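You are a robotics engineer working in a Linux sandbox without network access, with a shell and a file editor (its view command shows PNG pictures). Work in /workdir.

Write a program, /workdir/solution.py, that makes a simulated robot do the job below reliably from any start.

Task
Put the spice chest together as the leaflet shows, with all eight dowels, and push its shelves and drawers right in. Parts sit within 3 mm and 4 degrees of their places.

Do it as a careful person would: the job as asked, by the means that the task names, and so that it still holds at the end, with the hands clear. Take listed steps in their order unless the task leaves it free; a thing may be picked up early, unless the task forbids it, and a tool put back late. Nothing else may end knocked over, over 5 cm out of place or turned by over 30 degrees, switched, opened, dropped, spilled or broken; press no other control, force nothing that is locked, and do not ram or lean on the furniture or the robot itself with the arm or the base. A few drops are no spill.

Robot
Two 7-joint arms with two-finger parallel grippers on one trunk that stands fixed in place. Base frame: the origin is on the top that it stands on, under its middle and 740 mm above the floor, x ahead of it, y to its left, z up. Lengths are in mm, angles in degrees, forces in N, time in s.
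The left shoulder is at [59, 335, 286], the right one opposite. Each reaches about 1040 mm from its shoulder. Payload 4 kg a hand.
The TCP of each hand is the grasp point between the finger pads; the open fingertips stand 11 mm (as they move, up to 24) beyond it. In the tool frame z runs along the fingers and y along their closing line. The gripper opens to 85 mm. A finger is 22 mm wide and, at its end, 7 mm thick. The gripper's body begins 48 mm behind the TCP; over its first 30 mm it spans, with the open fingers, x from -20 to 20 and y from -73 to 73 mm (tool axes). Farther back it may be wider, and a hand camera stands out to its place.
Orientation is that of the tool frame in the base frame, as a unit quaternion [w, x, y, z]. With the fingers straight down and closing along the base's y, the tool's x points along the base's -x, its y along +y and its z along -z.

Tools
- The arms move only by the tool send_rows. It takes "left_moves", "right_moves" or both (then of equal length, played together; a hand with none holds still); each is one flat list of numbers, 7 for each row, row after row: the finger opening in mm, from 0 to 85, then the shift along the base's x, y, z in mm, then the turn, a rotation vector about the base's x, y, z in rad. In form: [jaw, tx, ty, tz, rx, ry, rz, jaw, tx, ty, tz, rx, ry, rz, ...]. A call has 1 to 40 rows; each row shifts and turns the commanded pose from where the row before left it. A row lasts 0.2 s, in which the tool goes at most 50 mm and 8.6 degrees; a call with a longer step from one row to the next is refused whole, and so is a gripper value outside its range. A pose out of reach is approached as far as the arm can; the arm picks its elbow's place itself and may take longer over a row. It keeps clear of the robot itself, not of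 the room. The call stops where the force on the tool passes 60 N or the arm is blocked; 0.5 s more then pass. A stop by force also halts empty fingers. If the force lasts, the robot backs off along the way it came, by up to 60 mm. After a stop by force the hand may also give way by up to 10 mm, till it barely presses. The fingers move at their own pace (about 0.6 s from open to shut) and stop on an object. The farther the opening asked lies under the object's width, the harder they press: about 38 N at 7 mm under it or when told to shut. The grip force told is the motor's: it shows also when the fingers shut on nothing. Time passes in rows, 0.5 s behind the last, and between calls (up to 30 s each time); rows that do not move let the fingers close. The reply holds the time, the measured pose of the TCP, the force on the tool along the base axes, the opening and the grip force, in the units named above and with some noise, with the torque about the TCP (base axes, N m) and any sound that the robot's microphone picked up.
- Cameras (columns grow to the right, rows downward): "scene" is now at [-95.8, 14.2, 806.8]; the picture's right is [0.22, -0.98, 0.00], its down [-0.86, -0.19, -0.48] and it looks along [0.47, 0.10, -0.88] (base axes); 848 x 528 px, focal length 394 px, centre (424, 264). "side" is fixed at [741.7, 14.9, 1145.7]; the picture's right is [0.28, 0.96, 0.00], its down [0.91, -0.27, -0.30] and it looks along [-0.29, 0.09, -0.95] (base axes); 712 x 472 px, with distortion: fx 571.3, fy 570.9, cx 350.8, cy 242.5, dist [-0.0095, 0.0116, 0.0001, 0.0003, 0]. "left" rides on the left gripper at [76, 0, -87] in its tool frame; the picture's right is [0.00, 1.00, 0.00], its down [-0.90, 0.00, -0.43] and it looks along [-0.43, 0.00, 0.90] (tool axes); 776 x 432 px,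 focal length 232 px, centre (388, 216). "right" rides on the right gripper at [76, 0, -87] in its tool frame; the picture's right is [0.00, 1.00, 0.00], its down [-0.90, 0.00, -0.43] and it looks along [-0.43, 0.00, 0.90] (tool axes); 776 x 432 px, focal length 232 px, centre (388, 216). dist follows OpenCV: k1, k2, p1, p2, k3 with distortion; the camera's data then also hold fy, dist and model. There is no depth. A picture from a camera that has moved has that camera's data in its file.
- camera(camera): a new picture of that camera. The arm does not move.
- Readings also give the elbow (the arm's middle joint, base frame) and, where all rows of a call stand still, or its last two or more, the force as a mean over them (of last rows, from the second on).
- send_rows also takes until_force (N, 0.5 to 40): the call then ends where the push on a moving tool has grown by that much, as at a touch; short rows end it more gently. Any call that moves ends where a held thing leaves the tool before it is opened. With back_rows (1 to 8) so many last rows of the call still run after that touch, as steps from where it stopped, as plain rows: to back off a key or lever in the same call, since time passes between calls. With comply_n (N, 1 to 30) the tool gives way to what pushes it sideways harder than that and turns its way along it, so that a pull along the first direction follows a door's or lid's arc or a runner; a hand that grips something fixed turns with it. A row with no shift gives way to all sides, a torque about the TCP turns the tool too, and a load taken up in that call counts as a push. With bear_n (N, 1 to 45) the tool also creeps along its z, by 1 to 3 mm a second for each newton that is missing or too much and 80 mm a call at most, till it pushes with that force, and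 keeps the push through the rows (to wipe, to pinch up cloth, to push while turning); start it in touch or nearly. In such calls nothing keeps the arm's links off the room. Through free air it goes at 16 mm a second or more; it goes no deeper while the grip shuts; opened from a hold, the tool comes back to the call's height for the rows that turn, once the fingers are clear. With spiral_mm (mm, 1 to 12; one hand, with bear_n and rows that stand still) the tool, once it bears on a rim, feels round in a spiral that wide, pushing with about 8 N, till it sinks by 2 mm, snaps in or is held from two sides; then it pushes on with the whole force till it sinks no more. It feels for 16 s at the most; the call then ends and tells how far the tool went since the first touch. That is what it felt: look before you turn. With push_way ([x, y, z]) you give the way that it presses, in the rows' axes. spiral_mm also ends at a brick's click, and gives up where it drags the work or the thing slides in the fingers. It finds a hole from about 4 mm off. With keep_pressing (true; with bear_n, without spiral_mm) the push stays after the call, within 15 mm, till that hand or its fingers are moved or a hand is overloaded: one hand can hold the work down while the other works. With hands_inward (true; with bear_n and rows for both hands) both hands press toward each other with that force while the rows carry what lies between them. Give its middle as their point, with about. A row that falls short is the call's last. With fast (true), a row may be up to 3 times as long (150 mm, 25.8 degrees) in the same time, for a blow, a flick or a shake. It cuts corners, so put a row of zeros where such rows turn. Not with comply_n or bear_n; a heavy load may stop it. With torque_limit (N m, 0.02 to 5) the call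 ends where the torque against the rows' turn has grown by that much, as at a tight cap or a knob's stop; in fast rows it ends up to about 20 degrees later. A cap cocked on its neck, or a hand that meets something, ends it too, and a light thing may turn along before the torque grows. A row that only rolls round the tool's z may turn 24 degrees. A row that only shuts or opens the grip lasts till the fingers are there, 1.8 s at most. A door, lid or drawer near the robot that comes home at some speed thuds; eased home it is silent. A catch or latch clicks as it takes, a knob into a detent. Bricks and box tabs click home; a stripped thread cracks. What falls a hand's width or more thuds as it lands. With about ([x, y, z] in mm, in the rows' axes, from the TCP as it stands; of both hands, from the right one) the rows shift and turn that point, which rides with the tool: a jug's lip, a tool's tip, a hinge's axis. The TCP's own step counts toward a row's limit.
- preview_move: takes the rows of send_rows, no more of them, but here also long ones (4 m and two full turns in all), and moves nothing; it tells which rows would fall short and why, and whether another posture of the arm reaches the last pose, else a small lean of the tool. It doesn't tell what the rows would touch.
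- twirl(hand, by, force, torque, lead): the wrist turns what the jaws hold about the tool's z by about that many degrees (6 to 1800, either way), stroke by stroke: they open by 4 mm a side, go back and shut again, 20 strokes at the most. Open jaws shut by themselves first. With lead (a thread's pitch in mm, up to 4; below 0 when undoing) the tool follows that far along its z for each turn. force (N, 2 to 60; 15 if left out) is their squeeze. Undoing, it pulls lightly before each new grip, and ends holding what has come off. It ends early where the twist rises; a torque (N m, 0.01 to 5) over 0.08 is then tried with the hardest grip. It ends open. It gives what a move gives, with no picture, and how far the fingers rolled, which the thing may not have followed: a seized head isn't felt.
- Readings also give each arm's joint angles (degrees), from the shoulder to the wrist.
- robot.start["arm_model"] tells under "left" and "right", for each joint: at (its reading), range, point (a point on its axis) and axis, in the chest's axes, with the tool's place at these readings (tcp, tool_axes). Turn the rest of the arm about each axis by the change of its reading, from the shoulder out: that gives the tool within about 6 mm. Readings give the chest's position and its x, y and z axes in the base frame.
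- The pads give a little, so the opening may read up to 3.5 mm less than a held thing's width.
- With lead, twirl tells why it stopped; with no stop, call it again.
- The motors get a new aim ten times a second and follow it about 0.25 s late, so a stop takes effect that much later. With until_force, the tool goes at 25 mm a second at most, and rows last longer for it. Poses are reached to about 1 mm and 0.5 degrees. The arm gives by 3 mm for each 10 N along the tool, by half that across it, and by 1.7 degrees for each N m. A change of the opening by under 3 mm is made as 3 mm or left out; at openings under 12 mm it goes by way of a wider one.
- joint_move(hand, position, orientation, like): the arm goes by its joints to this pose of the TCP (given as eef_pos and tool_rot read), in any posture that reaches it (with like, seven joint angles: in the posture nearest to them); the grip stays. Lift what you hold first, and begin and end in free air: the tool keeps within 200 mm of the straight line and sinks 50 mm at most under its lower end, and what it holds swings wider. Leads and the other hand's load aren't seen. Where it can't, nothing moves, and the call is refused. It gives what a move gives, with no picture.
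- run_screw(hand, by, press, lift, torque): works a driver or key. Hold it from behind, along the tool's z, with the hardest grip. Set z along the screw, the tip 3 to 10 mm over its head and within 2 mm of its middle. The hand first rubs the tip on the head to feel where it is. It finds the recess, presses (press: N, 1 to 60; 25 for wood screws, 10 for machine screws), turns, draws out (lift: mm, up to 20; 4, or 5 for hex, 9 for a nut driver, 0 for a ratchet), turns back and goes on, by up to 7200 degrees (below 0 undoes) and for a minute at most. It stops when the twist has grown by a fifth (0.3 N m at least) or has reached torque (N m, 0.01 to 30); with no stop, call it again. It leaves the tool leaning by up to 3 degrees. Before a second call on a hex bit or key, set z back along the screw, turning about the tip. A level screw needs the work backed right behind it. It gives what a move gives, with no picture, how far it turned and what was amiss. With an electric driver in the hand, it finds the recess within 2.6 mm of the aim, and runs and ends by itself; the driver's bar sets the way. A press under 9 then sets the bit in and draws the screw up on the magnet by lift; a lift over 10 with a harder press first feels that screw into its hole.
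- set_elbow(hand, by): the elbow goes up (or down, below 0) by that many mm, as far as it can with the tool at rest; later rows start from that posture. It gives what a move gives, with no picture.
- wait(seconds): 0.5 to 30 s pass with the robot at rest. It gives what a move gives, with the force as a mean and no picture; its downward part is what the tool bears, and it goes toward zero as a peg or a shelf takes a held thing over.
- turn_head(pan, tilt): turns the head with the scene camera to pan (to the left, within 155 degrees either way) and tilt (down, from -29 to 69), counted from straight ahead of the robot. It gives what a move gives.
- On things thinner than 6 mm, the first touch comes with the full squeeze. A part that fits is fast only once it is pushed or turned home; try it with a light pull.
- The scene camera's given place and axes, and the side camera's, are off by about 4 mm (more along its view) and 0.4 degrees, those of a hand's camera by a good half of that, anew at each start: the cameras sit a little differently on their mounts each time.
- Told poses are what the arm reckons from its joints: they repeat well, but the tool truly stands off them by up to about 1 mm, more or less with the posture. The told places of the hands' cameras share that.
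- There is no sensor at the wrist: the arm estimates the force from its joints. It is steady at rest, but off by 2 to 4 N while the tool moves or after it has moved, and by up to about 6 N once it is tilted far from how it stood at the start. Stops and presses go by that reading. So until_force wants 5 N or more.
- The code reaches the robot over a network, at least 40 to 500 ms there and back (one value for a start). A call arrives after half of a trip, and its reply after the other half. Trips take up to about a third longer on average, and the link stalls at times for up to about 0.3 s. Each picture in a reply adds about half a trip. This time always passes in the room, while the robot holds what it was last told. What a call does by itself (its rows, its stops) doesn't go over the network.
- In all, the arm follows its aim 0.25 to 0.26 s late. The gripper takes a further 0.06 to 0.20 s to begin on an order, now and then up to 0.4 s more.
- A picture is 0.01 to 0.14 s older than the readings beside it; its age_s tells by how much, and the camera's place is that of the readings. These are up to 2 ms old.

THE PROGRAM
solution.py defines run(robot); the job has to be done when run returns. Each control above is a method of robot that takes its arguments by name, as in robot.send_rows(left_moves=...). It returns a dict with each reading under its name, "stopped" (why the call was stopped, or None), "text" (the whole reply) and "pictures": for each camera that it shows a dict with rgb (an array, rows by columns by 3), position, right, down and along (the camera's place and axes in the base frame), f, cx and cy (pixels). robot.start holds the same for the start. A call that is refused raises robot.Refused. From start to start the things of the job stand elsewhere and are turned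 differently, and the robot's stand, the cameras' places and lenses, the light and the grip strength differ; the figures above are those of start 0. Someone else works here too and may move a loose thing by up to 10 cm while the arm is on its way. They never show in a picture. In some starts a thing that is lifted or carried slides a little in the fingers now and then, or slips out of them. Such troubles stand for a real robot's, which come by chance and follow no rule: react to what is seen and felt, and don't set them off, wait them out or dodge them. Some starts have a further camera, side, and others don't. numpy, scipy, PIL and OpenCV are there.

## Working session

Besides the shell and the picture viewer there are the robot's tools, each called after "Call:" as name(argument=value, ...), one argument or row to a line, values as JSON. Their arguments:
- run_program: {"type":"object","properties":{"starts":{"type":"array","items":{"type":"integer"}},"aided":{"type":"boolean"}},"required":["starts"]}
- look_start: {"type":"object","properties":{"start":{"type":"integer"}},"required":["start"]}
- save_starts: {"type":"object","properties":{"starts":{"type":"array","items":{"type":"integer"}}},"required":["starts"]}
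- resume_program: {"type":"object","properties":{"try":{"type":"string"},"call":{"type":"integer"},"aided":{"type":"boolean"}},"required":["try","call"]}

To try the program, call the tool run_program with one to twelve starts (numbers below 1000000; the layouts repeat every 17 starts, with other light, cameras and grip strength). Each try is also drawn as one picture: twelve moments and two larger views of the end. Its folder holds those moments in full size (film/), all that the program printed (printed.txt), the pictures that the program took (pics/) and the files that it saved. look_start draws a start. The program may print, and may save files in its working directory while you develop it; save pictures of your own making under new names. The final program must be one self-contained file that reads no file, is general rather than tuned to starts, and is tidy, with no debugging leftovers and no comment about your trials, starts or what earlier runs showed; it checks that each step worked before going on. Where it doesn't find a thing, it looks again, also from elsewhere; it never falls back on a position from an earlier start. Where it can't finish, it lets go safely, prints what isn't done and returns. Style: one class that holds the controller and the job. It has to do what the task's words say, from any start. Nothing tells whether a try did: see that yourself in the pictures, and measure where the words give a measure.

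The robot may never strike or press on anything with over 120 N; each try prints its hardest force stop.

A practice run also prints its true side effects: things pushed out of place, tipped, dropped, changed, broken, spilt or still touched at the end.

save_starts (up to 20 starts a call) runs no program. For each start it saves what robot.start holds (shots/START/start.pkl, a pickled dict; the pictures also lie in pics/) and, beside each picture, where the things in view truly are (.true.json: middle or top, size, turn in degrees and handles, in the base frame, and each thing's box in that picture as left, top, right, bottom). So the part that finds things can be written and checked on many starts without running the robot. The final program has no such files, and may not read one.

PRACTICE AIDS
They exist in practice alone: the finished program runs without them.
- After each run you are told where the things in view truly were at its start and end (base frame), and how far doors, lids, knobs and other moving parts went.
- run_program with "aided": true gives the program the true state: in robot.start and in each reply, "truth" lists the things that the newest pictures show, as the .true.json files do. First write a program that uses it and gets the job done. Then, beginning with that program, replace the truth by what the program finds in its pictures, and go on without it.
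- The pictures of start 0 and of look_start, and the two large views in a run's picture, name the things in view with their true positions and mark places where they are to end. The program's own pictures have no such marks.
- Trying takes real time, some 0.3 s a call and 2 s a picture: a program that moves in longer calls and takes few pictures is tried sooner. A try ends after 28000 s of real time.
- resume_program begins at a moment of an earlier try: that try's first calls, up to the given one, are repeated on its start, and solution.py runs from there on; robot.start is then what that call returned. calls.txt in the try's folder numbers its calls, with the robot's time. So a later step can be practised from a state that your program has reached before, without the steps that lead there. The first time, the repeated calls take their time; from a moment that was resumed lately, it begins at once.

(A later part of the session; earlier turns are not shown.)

```bash
cd /workdir && ls . src dev runs && wc -l src/*.py && cat src/00_head.py src/10_arm.py
```

```text
.:
__pycache__
dev
pics
runs
shots
solution.py
src
start0

dev:
base.py
cal0.py
dry.py
dryall.py
hook.py
kin.py
lg.sh
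lib.py
mk.sh
mont.py
off.py
out.sh
t1.py

runs:
002_start1
003_start1
004_start1
005_start1
006_start1
007_start1
008_start1
009_start1
010_start17
010_start18
010_start24
010_start28
011_start19
011_start20
011_start21
012_start19
013_start19
014_start19
015_start19
016_start19
017_start34
017_start36
017_start37
017_start41

src:
00_head.py
10_arm.py
20_see.py
25_search.py
30_move.py
40_find.py
45_site.py
50_handle.py
60_job.py
70_run.py
  150 src/00_head.py
  139 src/10_arm.py
  189 src/20_see.py
  123 src/25_search.py
  257 src/30_move.py
   79 src/40_find.py
  195 src/45_site.py
   80 src/50_handle.py
  166 src/60_job.py
   47 src/70_run.py
 1425 total
"""Puts the spice chest together with two arms and their hand cameras.

Lengths are in mm and angles in degrees; a pose is a 4 x 4 matrix in the base frame.
A part's own frame lies under its middle, with x across the chest, y to its back and z up.
"""
import itertools

import cv2
import numpy as np
from scipy import fft, sparse
from scipy.spatial.transform import Rotation


def shift(x=0.0, y=0.0, z=0.0):
    pose = np.eye(4)
    pose[:3, 3] = x, y, z
    return pose


def turn(axis, angle):
    pose = np.eye(4)
    pose[:3, :3] = Rotation.from_euler(axis, angle, degrees=True).as_matrix()
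    return pose


def nudge(step):
    """The pose of a shift and a rotation vector, given as six numbers."""
    pose = shift(*step[:3])
    pose[:3, :3] = Rotation.from_rotvec(step[3:6], degrees=True).as_matrix()
    return pose


def change(start, end):
    """The shift and the rotation vector from one pose to another, in the outer axes."""
    twist = Rotation.from_matrix(end[:3, :3] @ start[:3, :3].T).as_rotvec(degrees=True)
    return np.r_[end[:3, 3] - start[:3, 3], twist]


def changed(pose, step):
    """The pose that such a change leads to."""
    return shift(*(pose[:3, 3] + step[:3])) @ nudge([0, 0, 0, *step[3:]]) @ shift(*-pose[:3, 3]) @ pose


def carry(pose, points):
    return np.asarray(points, float) @ pose[:3, :3].T + pose[:3, 3]


def heading(pose):
    return np.degrees(np.arctan2(pose[1, 0], pose[0, 0]))


def unit(vectors):
    return vectors / np.maximum(np.linalg.norm(vectors, axis=-1, keepdims=True), 1e-9)


def lattice(*axes):
    return np.array(list(itertools.product(*axes)), float)


def tip(jaw):
    """How far the fingertips stand beyond the TCP at this opening."""
    return np.sqrt(57.15 ** 2 - (jaw / 2 - 5.4) ** 2) - 32.8


inverse = np.linalg.inv
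HANDS = ('left', 'right')
DOWN = turn('y', 180)                       # fingers down, closing along y
UPPER_ARM, FOREARM, WRIST = 420.8, 314.4, 309.5
STIFFNESS = 1000.0                          # of each joint, N m per rad
SAG = 0.33                                  # what the tool gives besides, mm per N
PAD = 4.5                                   # radius of the balls that stand for the finger pads
CAMERA = np.array([76.0, 0, -87])           # a hand camera's place in the tool frame
SURE, LIKELY = 0.7, 0.5                     # shares of a thing's edges that a picture has to bear out

# Each kind of thing as boxes (x0, x1, y0, y1, z0, z1).
BOXES = {
    'plinth': [(-86, 86, -65, 65, 0, 26)],
    'side': [(-8, 8, -60, 60, 0, 148)],
    'back': [(-66.5, 66.5, -3, 3, 0, 147)],
    'shelf': [(-66.5, 66.5, -54, 54, 0, 8)],
    'top': [(-86, 86, -65, 65, 0, 18), (-70, 70, 16, 28, 18, 54)],
    'drawer': [(-61, 61, -54, -42, 0, 43), (-60.5, -54.5, -42, 54, 0, 41), (54.5, 60.5, -42, 54, 0, 41),
               (-54.5, 54.5, 48, 54, 0, 41), (-54.5, 54.5, -42, 48, 0, 5), (-6, 6, -72, -54, 15, 27)],
    'dowel': [(-4, 4, -4, 4, 0, 35)],
    'block': [(-72, 72, -40, 40, 0, 20)],
    'siderack': [(-65, 65, -65, 65, 0, 30)],
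    'shelfrack': [(-70, 70, -80, 80, 0, 28)],
    'leaflet': [(-210, 210, 0, 3, 0, 300)],
    'stand': [(-210, 210, 0, 190, 0, 4)],
    'foot': [(-110, 55, -40, 40, 0, 115)],
    'pole': [(-24, 24, -18, 18, 0, 800)],
}
HOLES = {'plinth': lattice((-70, 70), (-35, 27), (26,)), 'side': lattice((0,), (-36, 26), (148,))}
DRAWERS = ('drawer red', 'drawer yellow', 'drawer green')          # from the bottom up, as in the leaflet

# What stands together at the start: each member's pose in the frame of its group.
GROUPS = {
    'plinth': {'plinth': shift()},
    'top': {'top': shift()},
    **{name: {name: shift()} for name in DRAWERS},
    'block': {'block': shift(), **{f'dowel {i}': shift(x, y, 8) for i, (x, y) in
                                   enumerate(lattice((-54, -18, 18, 54), (-22, 22)))}},
    'siderack': {'siderack': shift(), 'side left': shift(-36, 0, 8), 'side right': shift(36, 0, 8)},
    'shelfrack': {'shelfrack': shift(), 'back': shift(0, 58, 8) @ turn('x', -3),
                  'shelf 0': shift(0, -62, 62) @ turn('x', -90), 'shelf 1': shift(0, -4, 62) @ turn('x', -90)},
    'stand': {'stand': shift(), 'leaflet': turn('x', -30)},
}
FIXED = {'foot': shift(), 'pole': shift(-10, 0, 100) @ turn('y', -12)}

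# Each part's place in the chest, whose frame is the plinth's.
PLACES = {
    'side left': shift(-70, 1, 26), 'side right': shift(70, 1, 26), 'back': shift(0, 52.3, 26),
    'shelf 0': shift(0, -5, 70), 'shelf 1': shift(0, -5, 122), 'top': shift(0, 0, 174),
    **{name: shift(0, -5, 26 + 52 * level) for level, name in enumerate(DRAWERS)},
}
# How each kind of part is handled: the poses in which it looks the same, the tool's poses on it, the width that
# the fingers close on, their opening before that, and how far it is lifted to be free.
BOTH_WAYS = (shift(), turn('z', 180))
HANDLING = {
    'plinth': dict(alike=[shift()], width=70, jaw=85, lift=30,
                   grips=[shift(x, -4, 44.5) @ way @ DOWN for x in (-70, 70) for way in BOTH_WAYS]),
    'dowel': dict(alike=[turn('z', yaw) for yaw in range(0, 360, 15)], grips=[shift(z=38.3) @ DOWN],
                  width=8, jaw=22, lift=40),
    'side': dict(alike=[shift()], width=16, jaw=34, lift=35,
                 grips=[shift(0, -5, 140) @ turn('x', tilt) @ turn('z', 90) @ way @ DOWN
                        for tilt in (0, 20, -20) for way in BOTH_WAYS]),
    'back': dict(alike=BOTH_WAYS, width=6, jaw=26, lift=35,
                 grips=[shift(z=140) @ turn('y', tilt) @ DOWN for tilt in (0, 20, -20)]),
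    'shelf': dict(alike=[shift(), shift(z=8) @ turn('y', 180)], width=8, jaw=26, lift=35,
                  grips=[shift(way * x, y, 4) @ turn('x', 90) @ turn('y', way * skew) @ DOWN for way in (1, -1)
                         for skew, x, y in ((0, 0, -48), (18, 0, -48), (36, 0, -48), (54, 15, -48), (72, 42, -45),
                                            (90, 52, -40))][1:]),
    'top': dict(alike=[shift()], width=12, jaw=32, lift=30,
                grips=[shift(0, 22, 45 + abs(tilt) / 10) @ turn('y', tilt) @ way @ DOWN
                       for tilt in (0, 20, -20, 40, -40) for way in BOTH_WAYS]),
    'drawer': dict(alike=[shift()], width=6, jaw=26, lift=30,
                   grips=[shift(x, y, 21) @ turn('x', tilt) @ turn('z', 90) @ way @ DOWN @ shift(z=-22)
                          for tilt, y in ((12, -20), (28, -9), (45, 4)) for x in (-57.5, 57.5) for way in BOTH_WAYS],
                   others=[wall @ shift(0, np.sign(tilt) * 6, 21) @ turn('x', tilt) @ turn('z', 90) @ way @ DOWN @ shift(z=-22)
                           for tilt in (0, 25, -25, 45, -45) for way in BOTH_WAYS
                           for wall in (shift(-57.5, 3), shift(57.5, 3), shift(0, 51) @ turn('z', 90))]),
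}
# For what slides in: the middle of its leading edge, with z along its way, the length of that way, how much of it
# is done in the grip, its half width and that of its opening.
SLIDING = {
    'back': dict(lead=turn('x', 180), way=148, held=148, half=66.5, wall=67),
    'shelf': dict(lead=shift(0, 54, 4) @ turn('x', -90), way=108, held=42, half=66.5, wall=67),
    'drawer': dict(lead=shift(0, 54, 20.5) @ turn('x', -90), way=108, held=42, half=60.5, wall=62),
}
SINK = np.array([0, 0, -1.0])


class Unfinished(Exception):
    """A step of the job did not work."""


class SpiceChest:
    """The controller of both arms and the job that they do."""

    def __init__(self, robot):
        self.robot = robot
        self.state = robot.start
        self.arms = {hand: self.read_arm(hand) for hand in HANDS}
        for hand, arm in self.arms.items():
            tool, points, axes = self.chain(hand, np.zeros((1, 7)))
            arm.update(sign=np.sign(axes[0].sum(1)), upright=tool[0, :3, :3], shoulder=points[0, 1])
        self.aim = {hand: self.tool(hand) for hand in HANDS}
        self.jaw = dict.fromkeys(HANDS, 85.0)
        self.mount = {hand: np.zeros(6) for hand in HANDS}
        self.where = dict(FIXED)
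        self.group = {}
        self.held = dict.fromkeys(HANDS)
        self.outlines = {kind: self.outline(kind) for kind in BOXES}

    # ------------------------------------------------------------------ the arms' geometry

    def read_arm(self, hand):
        model = self.state['arm_model'][hand]
        trunk = np.array(self.state['chest position'])
        axis = unit(np.array(model['axis'], float))
        tool = shift(*(model['tcp'] + trunk))
        tool[:3, :3] = Rotation.from_matrix(np.transpose(model['tool_axes'])).as_matrix()
        return dict(at=np.array(model['at']), point=model['point'] + trunk, axis=axis, tool=tool,
                    range=np.array(model['range']), cross=np.cross(np.eye(3)[None], axis[:, None]))

    def joints(self, hand):
        return np.array(self.state[hand + '_joint angles'], float)

    def tool(self, hand):
        w, x, y, z = self.state[hand + '_tool_rot']
        pose = shift(*self.state[hand + '_eef_pos'])
        pose[:3, :3] = Rotation.from_quat([x, y, z, w]).as_matrix()
        return pose

    def force(self, hand):
        return np.array(self.state[hand + '_wrist_force'], float)

    def chain(self, hand, postures):
        """The tool's poses, the joints' places and the joints' axes for many postures."""
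        arm = self.arms[hand]
        angle = np.radians(postures - arm['at'])[:, :, None, None]
        turns = np.eye(3) + np.sin(angle) * arm['cross'] + (1 - np.cos(angle)) * (arm['cross'] @ arm['cross'])
        poses = np.tile(np.eye(4), (len(postures), 1, 1))
        rotation, offset = poses[:, :3, :3].copy(), 0
        points, axes = np.empty((2, len(postures), 7, 3))
        for i in range(7):
            points[:, i] = rotation @ arm['point'][i] + offset
            axes[:, i] = rotation @ arm['axis'][i]
            rotation = rotation @ turns[:, i]
            offset = points[:, i] - rotation @ arm['point'][i]
        poses[:, :3, :3], poses[:, :3, 3] = rotation, offset
        return poses @ arm['tool'], points, axes

    @staticmethod
    def jacobian(poses, points, axes):
        """Per joint, the tool's motion in m and rad for one rad."""
        return np.concatenate([np.cross(axes, poses[:, None, :3, 3] - points) / 1000, axes], 2)

    def follow(self, hand, postures, goals, rounds=3):
        """The postures that the least joint motion leads to at the goals, and what they miss by."""
        for left in range(rounds, -1, -1):
            poses, points, axes = self.chain(hand, postures)
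            miss = np.c_[(goals[:, :3, 3] - poses[:, :3, 3]) / 1000,
                         np.cross(poses[:, :3, :3], goals[:, :3, :3], axis=1).sum(2) / 2]
            if not left:
                return postures, 1000 * np.linalg.norm(miss, axis=1)
            motion = self.jacobian(poses, points, axes)
            pull = np.linalg.solve(motion.transpose(0, 2, 1) @ motion + 1e-6 * np.eye(6), miss[..., None])
            postures = postures + np.clip(np.degrees(motion @ pull)[..., 0], -25, 25)

    def postures(self, hand, goals, swivel, bend):
        """Postures for the goals, with the elbow swung from upright and the wrist bent one way."""
        arm = self.arms[hand]
        wrist = goals[:, :3, 3] - WRIST * goals[:, :3, 2] - arm['shoulder']
        span = np.clip(np.linalg.norm(wrist, axis=1, keepdims=True), 150, UPPER_ARM + FOREARM - 2)
        out = unit(wrist)
        aside = unit(np.cross([0, 0, 1.0], out))
        along = (UPPER_ARM ** 2 - FOREARM ** 2 + span ** 2) / (2 * span)
        swing = np.radians(swivel)[:, None]
        elbow = out * along + np.sqrt(UPPER_ARM ** 2 - along ** 2) * (
            np.cross(out, aside) * np.cos(swing) + aside * np.sin(swing))
        lean = np.where((elbow[:, :2] * out[:, :2]).sum(1) < 0, -1, 1)
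        first = np.c_[np.arctan2(lean * elbow[:, 1], lean * elbow[:, 0]), lean * np.arccos(elbow[:, 2] / UPPER_ARM)]
        upper = Rotation.from_euler('ZY', first)
        fore = unit(upper.inv().apply(out * span - elbow))
        second = np.c_[np.arctan2(fore[:, 1], fore[:, 0]), np.arccos(fore[:, 2])]
        rest = (upper * Rotation.from_euler('ZY', second)).inv().as_matrix() @ goals[:, :3, :3] @ arm['upright'].T
        third = np.c_[np.arctan2(bend * rest[:, 1, 2], bend * rest[:, 0, 2]),
                      bend * np.arccos(np.clip(rest[:, 2, 2], -1, 1)),
                      np.arctan2(bend * rest[:, 2, 1], -bend * rest[:, 2, 0])]
        return self.follow(hand, np.degrees(np.c_[first, second, third]) * arm['sign'], goals)

    @staticmethod
    def hand_balls(jaw):
        """The gripper and the wrist as balls (x, y, z, radius) in the tool frame."""
        end, half = tip(jaw), jaw / 2
        finger = [(x, half + 3.5, end - z, PAD) for x in (-7, 0, 7) for z in (4, 11, 18, 25, 32)]
        crank = np.radians(39 - 0.54 * jaw)
        root, pivot = np.array([half + 7.8, end - 45]), np.array([30.6, -83.5])
        heel, knuckle = root + (17.9, -6.5), pivot + 31.7 * np.array([np.cos(crank), np.sin(crank)])
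        links = [root + (1, 6), (root + heel) / 2, *np.linspace(heel, knuckle, 5), (knuckle + pivot) / 2]
        finger += [(x, y, z, 8) for x in (-7, 7) for y, z in links]
        finger += [(x, y, z, 8) for x in (-12, 12) for y, z in np.linspace(root, (13.2, -77.5), 5)[:3]]
        body = [(0, -15, -66, 22), (0, 15, -66, 22), (0, 0, -110, 38), (0, 0, -135, 40)]
        body += [(0, 0, z, 46) for z in range(-170, -311, -35)]
        body += [(52, y, -165, 26) for y in (-22, 0, 22)] + [(48, 0, -112, 22), (81, 0, -99, 27)]
        return np.array(finger + [(x, -y, z, r) for x, y, z, r in finger] + body, float)

    def balls(self, hand, postures, extra):
        """The arm's links, followed by balls that ride on the tool, for many postures."""
        poses, points, _ = self.chain(hand, postures)
        links = []
        for start, end, count, radius in ((1, 3, 9, 54), (3, 5, 8, 48)):
            share = np.linspace(0.3 if start == 1 else 0.1, 1, count)[:, None]
            centres = points[:, None, start] * (1 - share) + points[:, None, end] * share
            links.append(np.concatenate([centres, np.full((len(postures), count, 1), radius)], 2))
        riding = extra[:, :3] @ poses[:, :3, :3].transpose(0, 2, 1) + poses[:, None, :3, 3]
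        radii = np.broadcast_to(extra[:, 3:], (len(postures), len(extra), 1))
        return np.concatenate(links + [np.concatenate([riding, radii], 2)], 1)

    def column(self, hand):
        """The arm's foot, up to its shoulder, as balls."""
        x, y, _ = self.arms[hand]['point'][0]
        return np.array([(x, y, z, 52) for z in range(20, 301, 40)], float)

    def body(self, hand):
        """The whole arm as it stands now, as balls."""
        arm = self.balls(hand, self.joints(hand)[None], self.hand_balls(self.state[hand + '_opening']))[0]
        return np.r_[self.column(hand), arm]
```

```bash
cd /workdir && cat src/20_see.py src/25_search.py src/30_move.py
```

```text
    # ------------------------------------------------------------------ seeing

    @staticmethod
    def kind(name):
        return name.split()[0]

    @staticmethod
    def outline(kind):
        """Points on the edges of a kind of thing: place, direction, both faces' normals, weight, round or not."""
        samples = []

        def ring(centre, radius, count, weight, wall):
            for angle in np.linspace(0, 2 * np.pi, count, endpoint=False):
                out = np.array([np.cos(angle), np.sin(angle), 0])
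                samples.append([*(centre + radius * out), -out[1], out[0], 0, 0, 0, 1,
                                *(out if wall else (0, 0, 1)), weight, wall])

        if kind == 'dowel':
            ring(np.array([0, 0, 34.4]), 3.8, 16, 1, True)
            for angle, z in lattice(np.arange(0, 360, 20), (14, 18, 22, 26, 30)):
                faces = [turn('z', angle + half)[:3, 0] for half in (-10, 10)]
                samples.append([*carry(turn('z', angle), (4, 0, z)), 0, 0, 1, *faces[0], *faces[1], 1, True])
            return np.array(samples, float)
        boxes = np.reshape(BOXES[kind], (-1, 3, 2))[:4]
        for number, box in enumerate(boxes):
            crest = kind == 'top' and number == 1
            for axis, first, second in itertools.product(range(3), (0, 1), (0, 1)):
                i, j = (axis + 1) % 3, (axis + 2) % 3
                length = box[axis, 1] - box[axis, 0]
                count = int(np.clip(length / 5, 2, 24))
                for share in (np.arange(count) + 0.5) / count * 0.92 + 0.04:
                    point = np.empty(3)
                    point[[axis, i, j]] = box[axis, 0] + share * length, box[i, first], box[j, second]
                    if crest:
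                        point[2] = 18 + (point[2] - 18) * (1 - 14 / 36 * (point[0] / 70) ** 2)
                    normals = np.eye(3)[[i, j]] * [[2 * first - 1], [2 * second - 1]]
                    probes = point + 0.8 * np.array([normals[0] - normals[1], normals[1] - normals[0]])
                    buried = ((probes[:, None] > boxes[..., 0]) & (probes[:, None] < boxes[..., 1])).all(2)
                    if not np.delete(buried, number, 1).any():
                        samples.append([*point, *np.eye(3)[axis], *normals.ravel(), 1, False])
        for hole in HOLES.get(kind, ()):
            ring(hole - (0, 0, 0.7), 3.9, 12, 2, False)
        return np.array(samples, float)

    def solids(self, names, poses=None):
        """The boxes of these things, each as the pose of its middle and its half sizes."""
        found = []
        for name in names:
            for box in np.reshape(BOXES[self.kind(name)], (-1, 3, 2)):
                pose = (poses or self.where)[name] @ shift(*box.mean(1))
                found.append((pose, np.diff(box)[:, 0] / 2))
        return found

    def view(self, hand, picture):
        """A picture with its camera's pose and a mask of what the robot does not hide."""
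        camera = shift(*picture['position'])
        camera[:3, :3] = Rotation.from_matrix(
            np.transpose([picture[key] for key in ('right', 'down', 'along')])).as_matrix()
        rgb = picture['rgb'].astype(np.float32)
        height, width = rgb.shape[:2]
        rows, columns = np.mgrid[2:height:4, 2:width:4]
        rays = unit(np.dstack([columns - picture['cx'], rows - picture['cy'], np.full(rows.shape, picture['f'])]))
        balls = np.concatenate([self.body(each) for each in HANDS])
        centres = carry(inverse(camera), balls[:, :3])
        distance = np.linalg.norm(centres, axis=1)
        apart = distance > balls[:, 3] + 30
        limit = np.sqrt(distance[apart] ** 2 - (balls[apart, 3] + 1.5) ** 2)
        hidden = (rays @ centres[apart].T > limit).any(2)
        clear = cv2.resize((~hidden).astype(np.uint8), (width, height), interpolation=cv2.INTER_NEAREST)
        clear = cv2.erode(clear, np.ones((7, 7), np.uint8), borderType=cv2.BORDER_CONSTANT, borderValue=0)
        tones = np.log(rgb + 10) @ np.float32([[1 / 3, 1, -0.5], [1 / 3, 0, 1], [1 / 3, -1, -0.5]])
        plain = tones[:height // 2:4, ::4].reshape(-1, 3)
        plain = plain[(plain[:, 0] > 4) & (np.abs(plain[:, 2]) < 0.12)]
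        grey = np.median(plain[plain[:, 1] <= np.percentile(plain[:, 1], 15)], 0) if len(plain) else (4.7, 0, 0)
        return dict(hand=hand, camera=camera, grey=grey, f=picture['f'], centre=np.array([picture['cx'], picture['cy']]),
                    rgb=cv2.GaussianBlur(rgb, (0, 0), 0.5), tones=cv2.GaussianBlur(tones, (0, 0), 0.8),
                    clear=clear, tool=self.tool(hand))

    def snap(self, hand):
        return self.view(hand, self.robot.camera(camera=hand)['pictures'][hand])

    def eye(self, view, mount=None):
        return view['camera'] @ nudge(self.mount[view['hand']] if mount is None else mount)

    def project(self, view, points, mount=None):
        seen = carry(inverse(self.eye(view, mount)), points)
        return view['centre'] + view['f'] * seen[..., :2] / np.maximum(seen[..., 2:], 1)

    @staticmethod
    def sample(image, pixels, method=cv2.INTER_LINEAR):
        at = np.clip(pixels - 0.5, -9, 4000).astype(np.float32).reshape(len(pixels), -1, 2)
        values = cv2.remap(image, at[..., 0], at[..., 1], method)
        return values.reshape(pixels.shape[:-1] + image.shape[2:])

    def in_sight(self, view, points, solids):
        """Which points lie in the picture, with neither the robot nor a box before them."""
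        seen = self.sample(view['clear'], self.project(view, points), cv2.INTER_NEAREST) > 0
        eye = self.eye(view)[:3, 3]
        for pose, half in solids:
            origin = carry(inverse(pose), eye)
            rays = (points - eye) @ pose[:3, :3]
            rays = np.where(np.abs(rays) < 1e-6, 1e-6, rays)
            ends = (np.array([0.4 - half, half - 0.4])[:, None] - origin) / rays
            enter, leave = ends.min(0).max(1), ends.max(0).min(1)
            seen &= ~((enter < leave) & (enter > 0) & (enter < 1 - 2 / np.linalg.norm(rays, axis=1)))
        return seen

    def edges(self, view, samples, solids, span):
        """Finds the picture's edge beside each visible sample, within span pixels."""
        points, eye = samples[:, :3], self.eye(view)[:3, 3]
        sight = unit(eye - points)
        facing = np.sort([(samples[:, 6:9] * sight).sum(1), (samples[:, 9:12] * sight).sum(1)], 0)
        usable = np.where(samples[:, 13] > 0, (facing[0] < 0) & (facing[1] > 0),
                          (facing[1] > 0.08) & ((facing[0] < 0) | (facing[0] > 0.08)))
        index = np.flatnonzero(usable)
        if len(index):
            index = index[self.in_sight(view, points[index], solids)]
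        if not len(index):
            return None
        pixels = self.project(view, points[index])
        across = unit(self.project(view, points[index] + samples[index, 3:6] * 0.1) - pixels)[:, ::-1] * (1, -1)
        steps = np.arange(-span - 1, span + 1.01, 0.25)
        profile = self.sample(view['rgb'], pixels[:, None] + across[:, None] * steps[:, None], cv2.INTER_CUBIC)
        slope = profile[:, 6:] - profile[:, :-6]
        strength, steps = np.linalg.norm(slope, axis=2), steps[3:-3]
        peaks = (strength[:, 1:-1] >= strength[:, :-2]) & (strength[:, 1:-1] > strength[:, 2:])
        best = 1 + (np.sqrt(strength[:, 1:-1]) * peaks * np.exp(-0.7 * (steps[1:-1] / span) ** 2)).argmax(1)
        row = np.arange(len(best))
        before, peak, after = (strength[row, best + k] for k in (-1, 0, 1))
        offset = steps[best] + 0.125 * np.clip((before - after) / np.minimum(before - 2 * peak + after, -1e-6), -1, 1)
        contrast = peak / (profile[row, best + 3].mean(1) + 40) * peaks[row, best - 1]
        return dict(index=index, pixels=pixels + across * offset[:, None], across=across,
                    sign=np.sign(slope[row, best].sum(1)), trust=np.clip((contrast - 0.05) / 0.15, 0, 1))

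    def fit(self, members, pose, views, leeway=(9, 9, 0, 0, 0, 5), spans=(6, 3, 2), mount=None):
        """Lays things that move as one onto the pictures' edges.

        members gives their poses in a common frame and pose the guess for that frame, which may be off by
        leeway along and about its own axes. With mount, the camera's seat is fitted too, within that leeway.
        Returns the pose, the share of its edges that the pictures bear out, and how many were in sight.
        """
        parts = []
        for name, place in members.items():
            part = self.outlines[self.kind(name)].copy()
            part[:, :3] = carry(place, part[:, :3])
            part[:, 3:12] = (part[:, 3:12].reshape(-1, 3) @ place[:3, :3].T).reshape(-1, 9)
            parts.append(part)
        local = np.concatenate(parts)
        for name, place in members.items():
            if self.kind(name) == 'dowel':
                local = local[(local[:, 12] < 2) | (np.linalg.norm(local[:, :3] - carry(place, (0, 0, 17)), axis=1) > 12)]
        others = self.solids([name for name in self.where if name not in members])
        hand = views[0]['hand']
        seat = self.mount[hand].copy()
        prior = np.r_[leeway, np.zeros(6) if mount is None else mount, 0.3]
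        free, values = np.flatnonzero(prior), np.zeros(13)

        def misses(values):
            points = carry(pose @ nudge(values), local[:, :3])
            seats = None if mount is None else seat + values[6:12]
            return np.concatenate([
                ((self.project(view, points[seen['index']], seats) - seen['pixels']) * seen['across']).sum(1)
                - values[12] * seen['sign'] for view, seen in found])

        for span in spans:
            now = pose @ nudge(values)
            samples = local.copy()
            samples[:, :3] = carry(now, local[:, :3])
            samples[:, 3:12] = (local[:, 3:12].reshape(-1, 3) @ now[:3, :3].T).reshape(-1, 9)
            own = [name for name in members if self.kind(name) != 'dowel']
            solids = others + self.solids(own, {name: now @ members[name] for name in members})
            found = [(view, seen) for view in views if (seen := self.edges(view, samples, solids, span))]
            if not found:
                return pose, 0.0, 0
            weight = np.concatenate([local[seen['index'], 12] for _, seen in found])
            trust = np.concatenate([seen['trust'] for _, seen in found])
            miss = misses(values)
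            slopes = np.transpose([(misses(values + 0.02 * np.eye(13)[k]) - miss) / 0.02 for k in free])
            step = np.zeros(len(free))
            for scale in np.geomspace(span / 2, span / 6, 5):
                heed = weight * trust / (1 + ((miss + slopes @ step) / scale) ** 2) ** 2 / (span / 3) ** 2
                normal = slopes.T @ (slopes * heed[:, None]) + np.diag(prior[free] ** -2.0)
                step = -np.linalg.solve(normal, slopes.T @ (heed * miss) + values[free] / prior[free] ** 2)
            values[free] += step
            if mount is not None:
                self.mount[hand] = seat + values[6:12]
        agree = np.minimum(2 * trust, 1) * (np.abs(miss + slopes @ step) < 0.9)
        return pose @ nudge(values), float(agree @ weight / weight.sum()), len(weight)

    def layer(self, views, z, corner, shape, grain):
        """What the pictures show of a level plane: its edges, by doubled angle, and its three tones."""
        xs, ys = np.meshgrid(*(corner[k] + grain * np.arange(2 * shape[k]) / 2 for k in (0, 1)), indexing='ij')
        points = np.dstack([xs, ys, np.full(xs.shape, z)])
        total, weights = np.zeros((*xs.shape, 5), np.float32), np.full(xs.shape, 0.05, np.float32)
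        for view in views:
            pixels = self.project(view, points)
            rays = self.eye(view)[:3, 3] - points
            steep = np.maximum(rays[..., 2], 0) / np.linalg.norm(rays, axis=2)
            weight = cv2.erode(self.sample(view['clear'], pixels, cv2.INTER_NEAREST), np.ones((5, 5), np.uint8))
            weight = weight * steep ** 4 * (self.eye(view)[:3, 2] @ -rays.transpose(0, 2, 1) > 20)
            tones = cv2.GaussianBlur(self.sample(view['tones'], pixels), (0, 0), 0.8)
            gx, gy = (cv2.Sobel(tones, cv2.CV_32F, k, 1 - k) / 4 for k in (0, 1))
            xx, yy, xy = (gx * gx).sum(2), (gy * gy).sum(2), (gx * gy).sum(2)
            edge = np.dstack([xx - yy, 2 * xy]) / (xx + yy + 0.02)[..., None]
            total += np.dstack([edge, tones - view['grey']]) * weight[..., None]
            weights += weight
        total /= weights[..., None]
        total[..., :2] = cv2.GaussianBlur(total[..., :2], (0, 0), 1.0)
        return total[::2, ::2]

    def pattern(self, members):
        """What marks things from above: level outlines, and spots whose tone differs from that beside them."""
        lines, spots = {}, {}

        def line(start, end):
            along = end - start
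            points = np.linspace(start, end, int(np.linalg.norm(along) / 3) + 3)[1:-1]
            normal = np.full(len(points), np.degrees(np.arctan2(along[0], -along[1])))
            lines.setdefault(2 * round(points[:, 2].mean() / 2), []).append(np.c_[points[:, :2], normal])

        def spot(inner, outer, tone):
            spots.setdefault((2 * round(inner[:, 2].mean() / 2), tone), []).append((inner[:, :2], outer[:, :2]))

        def around(points, radius):
            return (points[:, None] + radius * lattice((-1, 1), (-1, 1), (0,))).reshape(-1, 3)

        kinds = {self.kind(name) for name in members}
        hidden = {'siderack', 'shelfrack'} | (kinds - {'top'} if 'top' in kinds else {'shelf'} if 'plinth' in kinds else set())
        for name, place in members.items():
            kind = self.kind(name)
            box = np.reshape((-61, 61, -54, 54, 0, 42) if kind == 'drawer' else BOXES[kind][0], (3, 2))
            up = np.abs(place[2, :3]).argmax()
            i, j = (up + 1) % 3, (up + 2) % 3
            corners = np.full((5, 3), float(box[up, int(place[2, up] > 0)]))
            corners[:, i], corners[:, j] = box[i, [0, 1, 1, 0, 0]], box[j, [0, 0, 1, 1, 0]]
            corners = carry(place, corners)
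            across = np.arange(-54, 55, 6)
            if kind in hidden:
                continue
            if kind == 'dowel' and up == 2:
                head = corners[:4].mean(0, keepdims=True) - (0, 0, 5)
                spot(head, around(head, 11), (0.45, 0.25, 0))
                continue
            if kind == 'stand':
                ends = np.arange(-200, 201, 10)
                line(*carry(place, [(-200, 0, 3), (200, 0, 3)]))
                spot(carry(place, lattice(ends, (20,), (10,))), carry(place, lattice(ends, (-20,), (10,))), (0.4, 0, 0))
                continue
            if kind == 'leaflet':
                for ends in ([(-200, 0, 300), (200, 0, 300)], [(-210, 0, 140), (-210, 0, 160)], [(210, 0, 140), (210, 0, 160)]):
                    line(*carry(place, ends))
                continue
            for start, end in itertools.pairwise(corners):
                line(start, end)
< truncated lines 256-302 >
...or term in terms], 0)
            yaws[score > best] = yaw
            best = np.maximum(best, score)
        places = corner + grain * np.dstack(np.meshgrid(*map(np.arange, shape), indexing='ij'))
        best[(np.abs(places - middle) > reach).any(2)] = -1
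        found = []
        for _ in range(count):
            cell = np.unravel_index(best.argmax(), shape)
            found.append((shift(*places[cell]) @ turn('z', yaws[cell]), best[cell]))
            best[np.linalg.norm(places - places[cell], axis=2) < 25] = -1
        return found

    # ------------------------------------------------------------------ planning

    def load(self, name, grip):
        """A held thing as small balls in the tool frame; grip is the tool's pose in its frame."""
        points = [lattice(*(np.linspace(low, high, int((high - low) / 28) + 2) for low, high in box))
                  for box in np.reshape(BOXES[self.kind(name)], (-1, 3, 2))]
        points = carry(inverse(grip), np.concatenate(points))
        return np.c_[points, np.zeros(len(points))]

    def gap(self, balls, skip=(), table=True):
        """For each set of balls, the least distance to the table and the things; the pads need less of it."""
        flat = balls.reshape(-1, 4).astype(np.float32)
        least = np.minimum(flat[:, 2] - flat[:, 3], 60) if table else np.full(len(flat), 60, np.float32)
        for pose, half in self.solids([name for name in self.where if name not in skip]):
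            extent = np.abs(pose[:3, :3]) @ half + 60
            near = np.flatnonzero(flat[:, 2] - flat[:, 3] < pose[2, 3] + extent[2])
            near = near[(np.abs(flat[near, :2] - pose[:2, 3]) < extent[:2] + flat[near, 3:]).all(1)]
            beyond = np.abs((flat[near, :3] - pose[:3, 3]) @ pose[:3, :3]) - half
            distance = np.linalg.norm(np.maximum(beyond, 0), axis=1) + np.minimum(beyond.max(1), 0)
            least[near] = np.minimum(least[near], distance - flat[near, 3])
        least[flat[:, 3] == PAD] *= 4
        return least.reshape(balls.shape[:-1]).min(-1)

    def room(self, hand, postures, jaw, skip=(), load=None, other=None):
        """The free room round the arm, and round what it carries, in each posture."""
        extra = self.hand_balls(jaw) if load is None else np.r_[self.hand_balls(jaw), load]
        balls = self.balls(hand, postures, extra)
        least = self.gap(balls, skip)
        mate = HANDS[hand == 'left']
        other = self.body(mate) if other is None else other
        outer = balls[:, 12:] if load is not None else balls[:, 12:][:, balls[0, 12:, 3] > 20]
        for own, rest in ((balls[:, balls[0, :, 3] > 20], other[other[:, 3] > 20]), (outer, self.column(hand))):
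            for ball in rest:
                least = np.minimum(least, (np.linalg.norm(own[..., :3] - ball[:3], axis=2) - own[..., 3]).min(1)
                                   - ball[3] - 15)
        return least

    def margin(self, hand, postures):
        limits = self.arms[hand]['range']
        return np.minimum(postures - limits[:, 0], limits[:, 1] - postures).min(-1)

    def rate(self, hand, routes, jaw, skip=(), start=None):
        """The cost of the best way to run each route of tool poses, and the posture to enter it in."""
        routes = np.array(routes)
        ways = lattice(range(len(routes)), (0, 20, -20, 40, -40, 65, -65), (1, -1))
        which = ways[:, 0].astype(int)
        posture, miss = self.postures(hand, routes[which, -1], ways[:, 1], ways[:, 2])
        path = [posture]
        for k in range(routes.shape[1] - 2, -1, -1):
            posture, off = self.follow(hand, posture, routes[which, k])
            path.insert(0, posture)
            miss = np.maximum(miss, off)
        path = np.stack(path, 1)
        margin = self.margin(hand, path).min(1)
        start = np.broadcast_to(self.joints(hand) if start is None else start, (len(routes), 7))[which]
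        cost = (np.abs(path[:, 0] - start).max(1) / 30 + np.abs(ways[:, 1]) / 12 + np.maximum(15 - margin, 0) / 2
                + 3 * (ways[:, 2] < 0) + 3 * (path[:, 0, 5] * start[:, 5] < 0)
                + np.maximum(40 - path[..., 3].min(1), 0) / 3 + np.maximum(25 - np.abs(path[..., 5]).min(1), 0) / 5)
        cost[(miss > 0.5) | (margin < 4) | (path[..., 3].min(1) < 14)] = np.inf
        alive = np.flatnonzero(np.isfinite(cost))
        if len(alive):
            mate = HANDS[hand == 'left']
            parked = self.balls(mate, self.rest(mate)[None], self.hand_balls(85))[0]
            room = self.room(hand, path[alive].reshape(-1, 7), jaw, skip, other=np.r_[self.column(mate), parked])
            room = room.reshape(len(alive), -1).min(1)
            cost[alive] += np.where(room < 0, np.inf, np.maximum(14 - room, 0) ** 2 / 8)
        best = cost.reshape(len(routes), -1).argmin(1) + np.arange(len(routes)) * (len(ways) // len(routes))
        return cost[best], path[best, 0]

    def perch(self, hand, bearing, radius, tilt=0):
        """A posture high over the table, with the camera on the far side."""
        pose = (shift(*self.arms[hand]['shoulder'][:2]) @ turn('z', bearing) @ shift(radius, 0, 380)
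                @ turn('y', -tilt) @ turn('z', 180) @ DOWN)
        return self.postures(hand, pose[None], np.zeros(1), np.ones(1))[0][0]

    def rest(self, hand):
        return self.perch(hand, 15 if hand == 'left' else -15, 320)

    def exits(self, hand, posture, skip, load):
        """The postures, 40 mm apart, on the best straight way up and out from one, and the room in each."""
        pose = self.chain(hand, posture[None])[0][0]
        inward = unit((self.arms[hand]['shoulder'] - pose[:3, 3]) * (1, 1, 0))
        options = []
        for rank, aside in enumerate((0 * inward, 0.5 * inward, -pose[:3, 2], -0.5 * inward, 1.5 * inward)):
            step, stack = 40 * unit(aside - SINK), [posture]
            while len(stack) < 9:
                (ahead,), (miss,) = self.follow(hand, stack[-1][None], (shift(*step * len(stack)) @ pose)[None])
                if miss > 0.5 or self.margin(hand, ahead) < 4 or ahead[3] < 18:
                    break
                stack.append(ahead)
            room = self.room(hand, np.array(stack), self.jaw[hand], skip, load)
            count = np.argmax(np.r_[room, -99] < min(room[0], 10) - 3)
            options.append((min(room[:count].max(), 50) + min(count, 6) * step[2] / 8 - 4 * rank, stack[:count], room))
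            if options[-1][0] > 75:
                break
        return max(options, key=lambda option: option[0])[1:]

    def way(self, hand, goal):
        """The postures of a free way to a goal; the tool goes straight to the first and from the last."""
        skip, load = (), None
        if self.held[hand]:
            skip = self.riders(self.held[hand][0])
            load = np.concatenate([self.load(each, inverse(self.where[each]) @ self.tool(hand)) for each in skip])
        (outs, out_room), (ins, in_room) = (self.exits(hand, each, skip, load) for each in (self.joints(hand), goal))
        options, chance = [], np.random.default_rng(0)
        for (up, first), (down, last) in itertools.product(enumerate(outs), enumerate(ins)):
            middle, needed = (first + last) / 2, np.clip(min(out_room[up], in_room[down]) - 2, 12, 25)
            arch = np.array([0, -1, 0, 0, 0, 0.5 * np.sign(middle[5]), 0])
            detours = [[], [middle + 20 * arch], [middle + 40 * arch]]
            if up == len(outs) - 1 and down == len(ins) - 1:
                detours += [[middle + 25 * arch + each] for each in chance.normal(0, 30, (150, 7))]
            for detour in detours:
                stops = [first, *detour, last]
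                effort = np.abs(np.diff(stops, axis=0)).max(1).sum() / 20 + (up + down) / 5 + 0.6 * bool(up) + 0.6 * bool(down)
                options.append((effort + sum(np.abs(each - middle).sum() for each in detour) / 8, needed, stops))
        fallback = 0, None
        for _, needed, stops in sorted(options, key=lambda option: option[0]):
            path = np.concatenate([np.linspace(a, b, int(np.abs(b - a).max() / 3) + 4)
                                   for a, b in itertools.pairwise(stops)])
            if self.margin(hand, path).min() < min(3, self.margin(hand, stops[0])):
                continue
            room = self.room(hand, path, self.jaw[hand], skip, load).min()
            if room >= needed:
                return stops
            if room > fallback[0] + 1:
                fallback = room, stops
        if fallback[1] is None:
            raise Unfinished(f'the {hand} arm finds no free way')
        self.say('   tight way', fallback[0])
        return fallback[1]

    # ------------------------------------------------------------------ moving

    def riders(self, name):
        """The things that move with this one."""
        return [each for each, group in self.group.items() if group == self.group[name]]

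    def put(self, name, pose):
        """Notes a thing's new pose, and that of all that moves with it."""
        motion = pose @ inverse(self.where[name])
        for each in self.riders(name):
            self.where[each] = motion @ self.where[each]

    def call(self, control, **arguments):
        self.state = getattr(self.robot, control)(**arguments)
        for hand, held in self.held.items():
            if held:
                self.put(held[0], self.tool(hand) @ inverse(held[1]))
        return not self.state['stopped'] and 'out of reach' not in self.state['text']

    def go(self, hand, *goals, jaw=None, step=45, pause=0, **options):
        """Takes the tool straight from pose to pose; tells whether nothing stopped it."""
        if jaw is not None:
            self.jaw[hand] = float(jaw)
        rows = []
        for start, goal in itertools.pairwise((self.aim[hand], *goals)):
            move = change(start, goal)
            count = int(np.ceil(max(np.linalg.norm(move[:3]) / step, np.linalg.norm(move[3:]) / 8, 0.5)))
            rows += [self.jaw[hand], *(move[:3] / count).tolist(), *np.radians(move[3:] / count).tolist()] * count
        rows += [self.jaw[hand], 0, 0, 0, 0, 0, 0] * pause
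        for first in range(0, len(rows), 280):
            if not self.call('send_rows', **{hand + '_moves': rows[first:first + 280]}, **options):
                self.aim[hand] = self.tool(hand)
                return False
        self.aim[hand] = goals[-1]
        return True

    def glide(self, hand, *goals, **options):
        """A move through free air, which has to arrive."""
        if not self.go(hand, *goals, **options):
            raise Unfinished(f'the {hand} hand was stopped: {self.state["stopped"] or "out of reach"}')

    def grip(self, hand, jaw):
        self.go(hand, self.aim[hand], jaw=jaw)
        return self.state[hand + '_opening']

    def swing(self, hand, goal):
        """Takes the arm to a posture along a straight line in its joints."""
        start = self.joints(hand)
        path = self.chain(hand, np.linspace(start, goal, 9))[0]
        places = path[:, :3, 3]
        direct = (np.linalg.norm(places - np.linspace(places[0], places[-1], 9), axis=1).max() < 130
                  and places[:, 2].min() > places[[0, -1], 2].min() - 30)
        x, y, z, w = Rotation.from_matrix(path[-1, :3, :3]).as_quat().tolist()
        try:
            arrived = direct and self.call('joint_move', hand=hand, position=places[-1].tolist(),
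                                           orientation=[w, x, y, z], like=goal.tolist())
        except self.robot.Refused:
            self.say('REFUSED', start, goal)
            if np.abs(goal - start).max() < 30:
                return self.glide(hand, *path[1:])
            direct = False
        if not direct:
            self.swing(hand, (start + goal) / 2)
            return self.swing(hand, goal)
        self.aim[hand] = path[-1] if arrived else self.tool(hand)
        if not arrived:
            raise Unfinished(f'the {hand} arm was stopped: {self.state["stopped"]}')

    def travel(self, hand, goal):
        """Takes the arm to a posture round everything known, with the other arm out of the way."""
        mate = HANDS[hand == 'left']
        for each, posture in ((mate, self.rest(mate)), (hand, goal)):
            pose = self.chain(each, posture[None])[0][0]
            move = change(self.tool(each), pose)
            if np.linalg.norm(move[:3]) < 3 and np.linalg.norm(move[3:]) < 2:
                continue
            stops = self.way(each, posture)
            if np.any(stops[0] != self.joints(each)):
                self.glide(each, self.chain(each, stops[0][None])[0][0])
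            for stop in stops[1:]:
                self.swing(each, stop)
            if np.any(stops[-1] != posture):
                self.glide(each, pose)

    def settle(self, hand, goal, within=0.4, tries=4):
        """Brings the tool to a pose as closely as it will go, across its own axis above all."""
        wanted = goal
        for attempt in range(tries):
            self.glide(hand, wanted, step=25)
            miss = change(self.tool(hand), goal)
            across = np.linalg.norm(miss[:3] @ goal[:3, :2])
            if across < within + 0.05 * attempt and abs(miss[:3] @ goal[:3, 2]) < 1 and np.abs(miss[3:]).max() < 0.3:
                break
            wanted = changed(wanted, miss * 0.6)
        return changed(wanted, miss * 0.5) @ inverse(goal)

    def give(self, hand, direction):
        """How the tool's aim runs ahead of it for each newton that it pushes with."""
        motion = self.jacobian(*self.chain(hand, self.joints(hand)[None]))[0]
        twist = motion.T @ (motion[:, :3] @ direction / STIFFNESS)
        return np.r_[1000 * twist[:3] + SAG * direction, np.degrees(twist[3:])]

    def press(self, hand, start, direction, touch, depth, limit, trim=np.eye(4)):
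        """Pushes along a straight line from start, allowing for the arm's give, so that no side load builds up.

        It expects to meet resistance after touch mm, and ends at depth or at limit newtons.
        Returns how far the tool went; the push is taken off again.
        """
        give = self.give(hand, direction)
        spring = give[:3] @ direction
        skew = give / spring - np.r_[direction, 0, 0, 0]
        idle = self.force(hand) @ direction
        sent, lag, stiff, gone = touch, 0, 0.5, 0
        while True:
            step = np.clip((limit - lag / spring) * spring + 0.5, 1.5, 3.5)
            sent += step
            goal = changed(trim @ start, np.r_[direction * sent, 0, 0, 0] + skew * (lag + stiff * step))
            free = self.go(hand, goal, step=6)
            gone = (self.tool(hand) - start)[:3, 3] @ direction
            stiff = np.clip((sent - gone - lag) / step, 0, 1)
            lag = max(sent - gone, 0)
            if not free or gone >= depth or idle - self.force(hand) @ direction >= limit or lag > 1.6 * limit * spring:
                break
        self.go(hand, shift(*direction * gone) @ trim @ start, step=8)
        return gone
```

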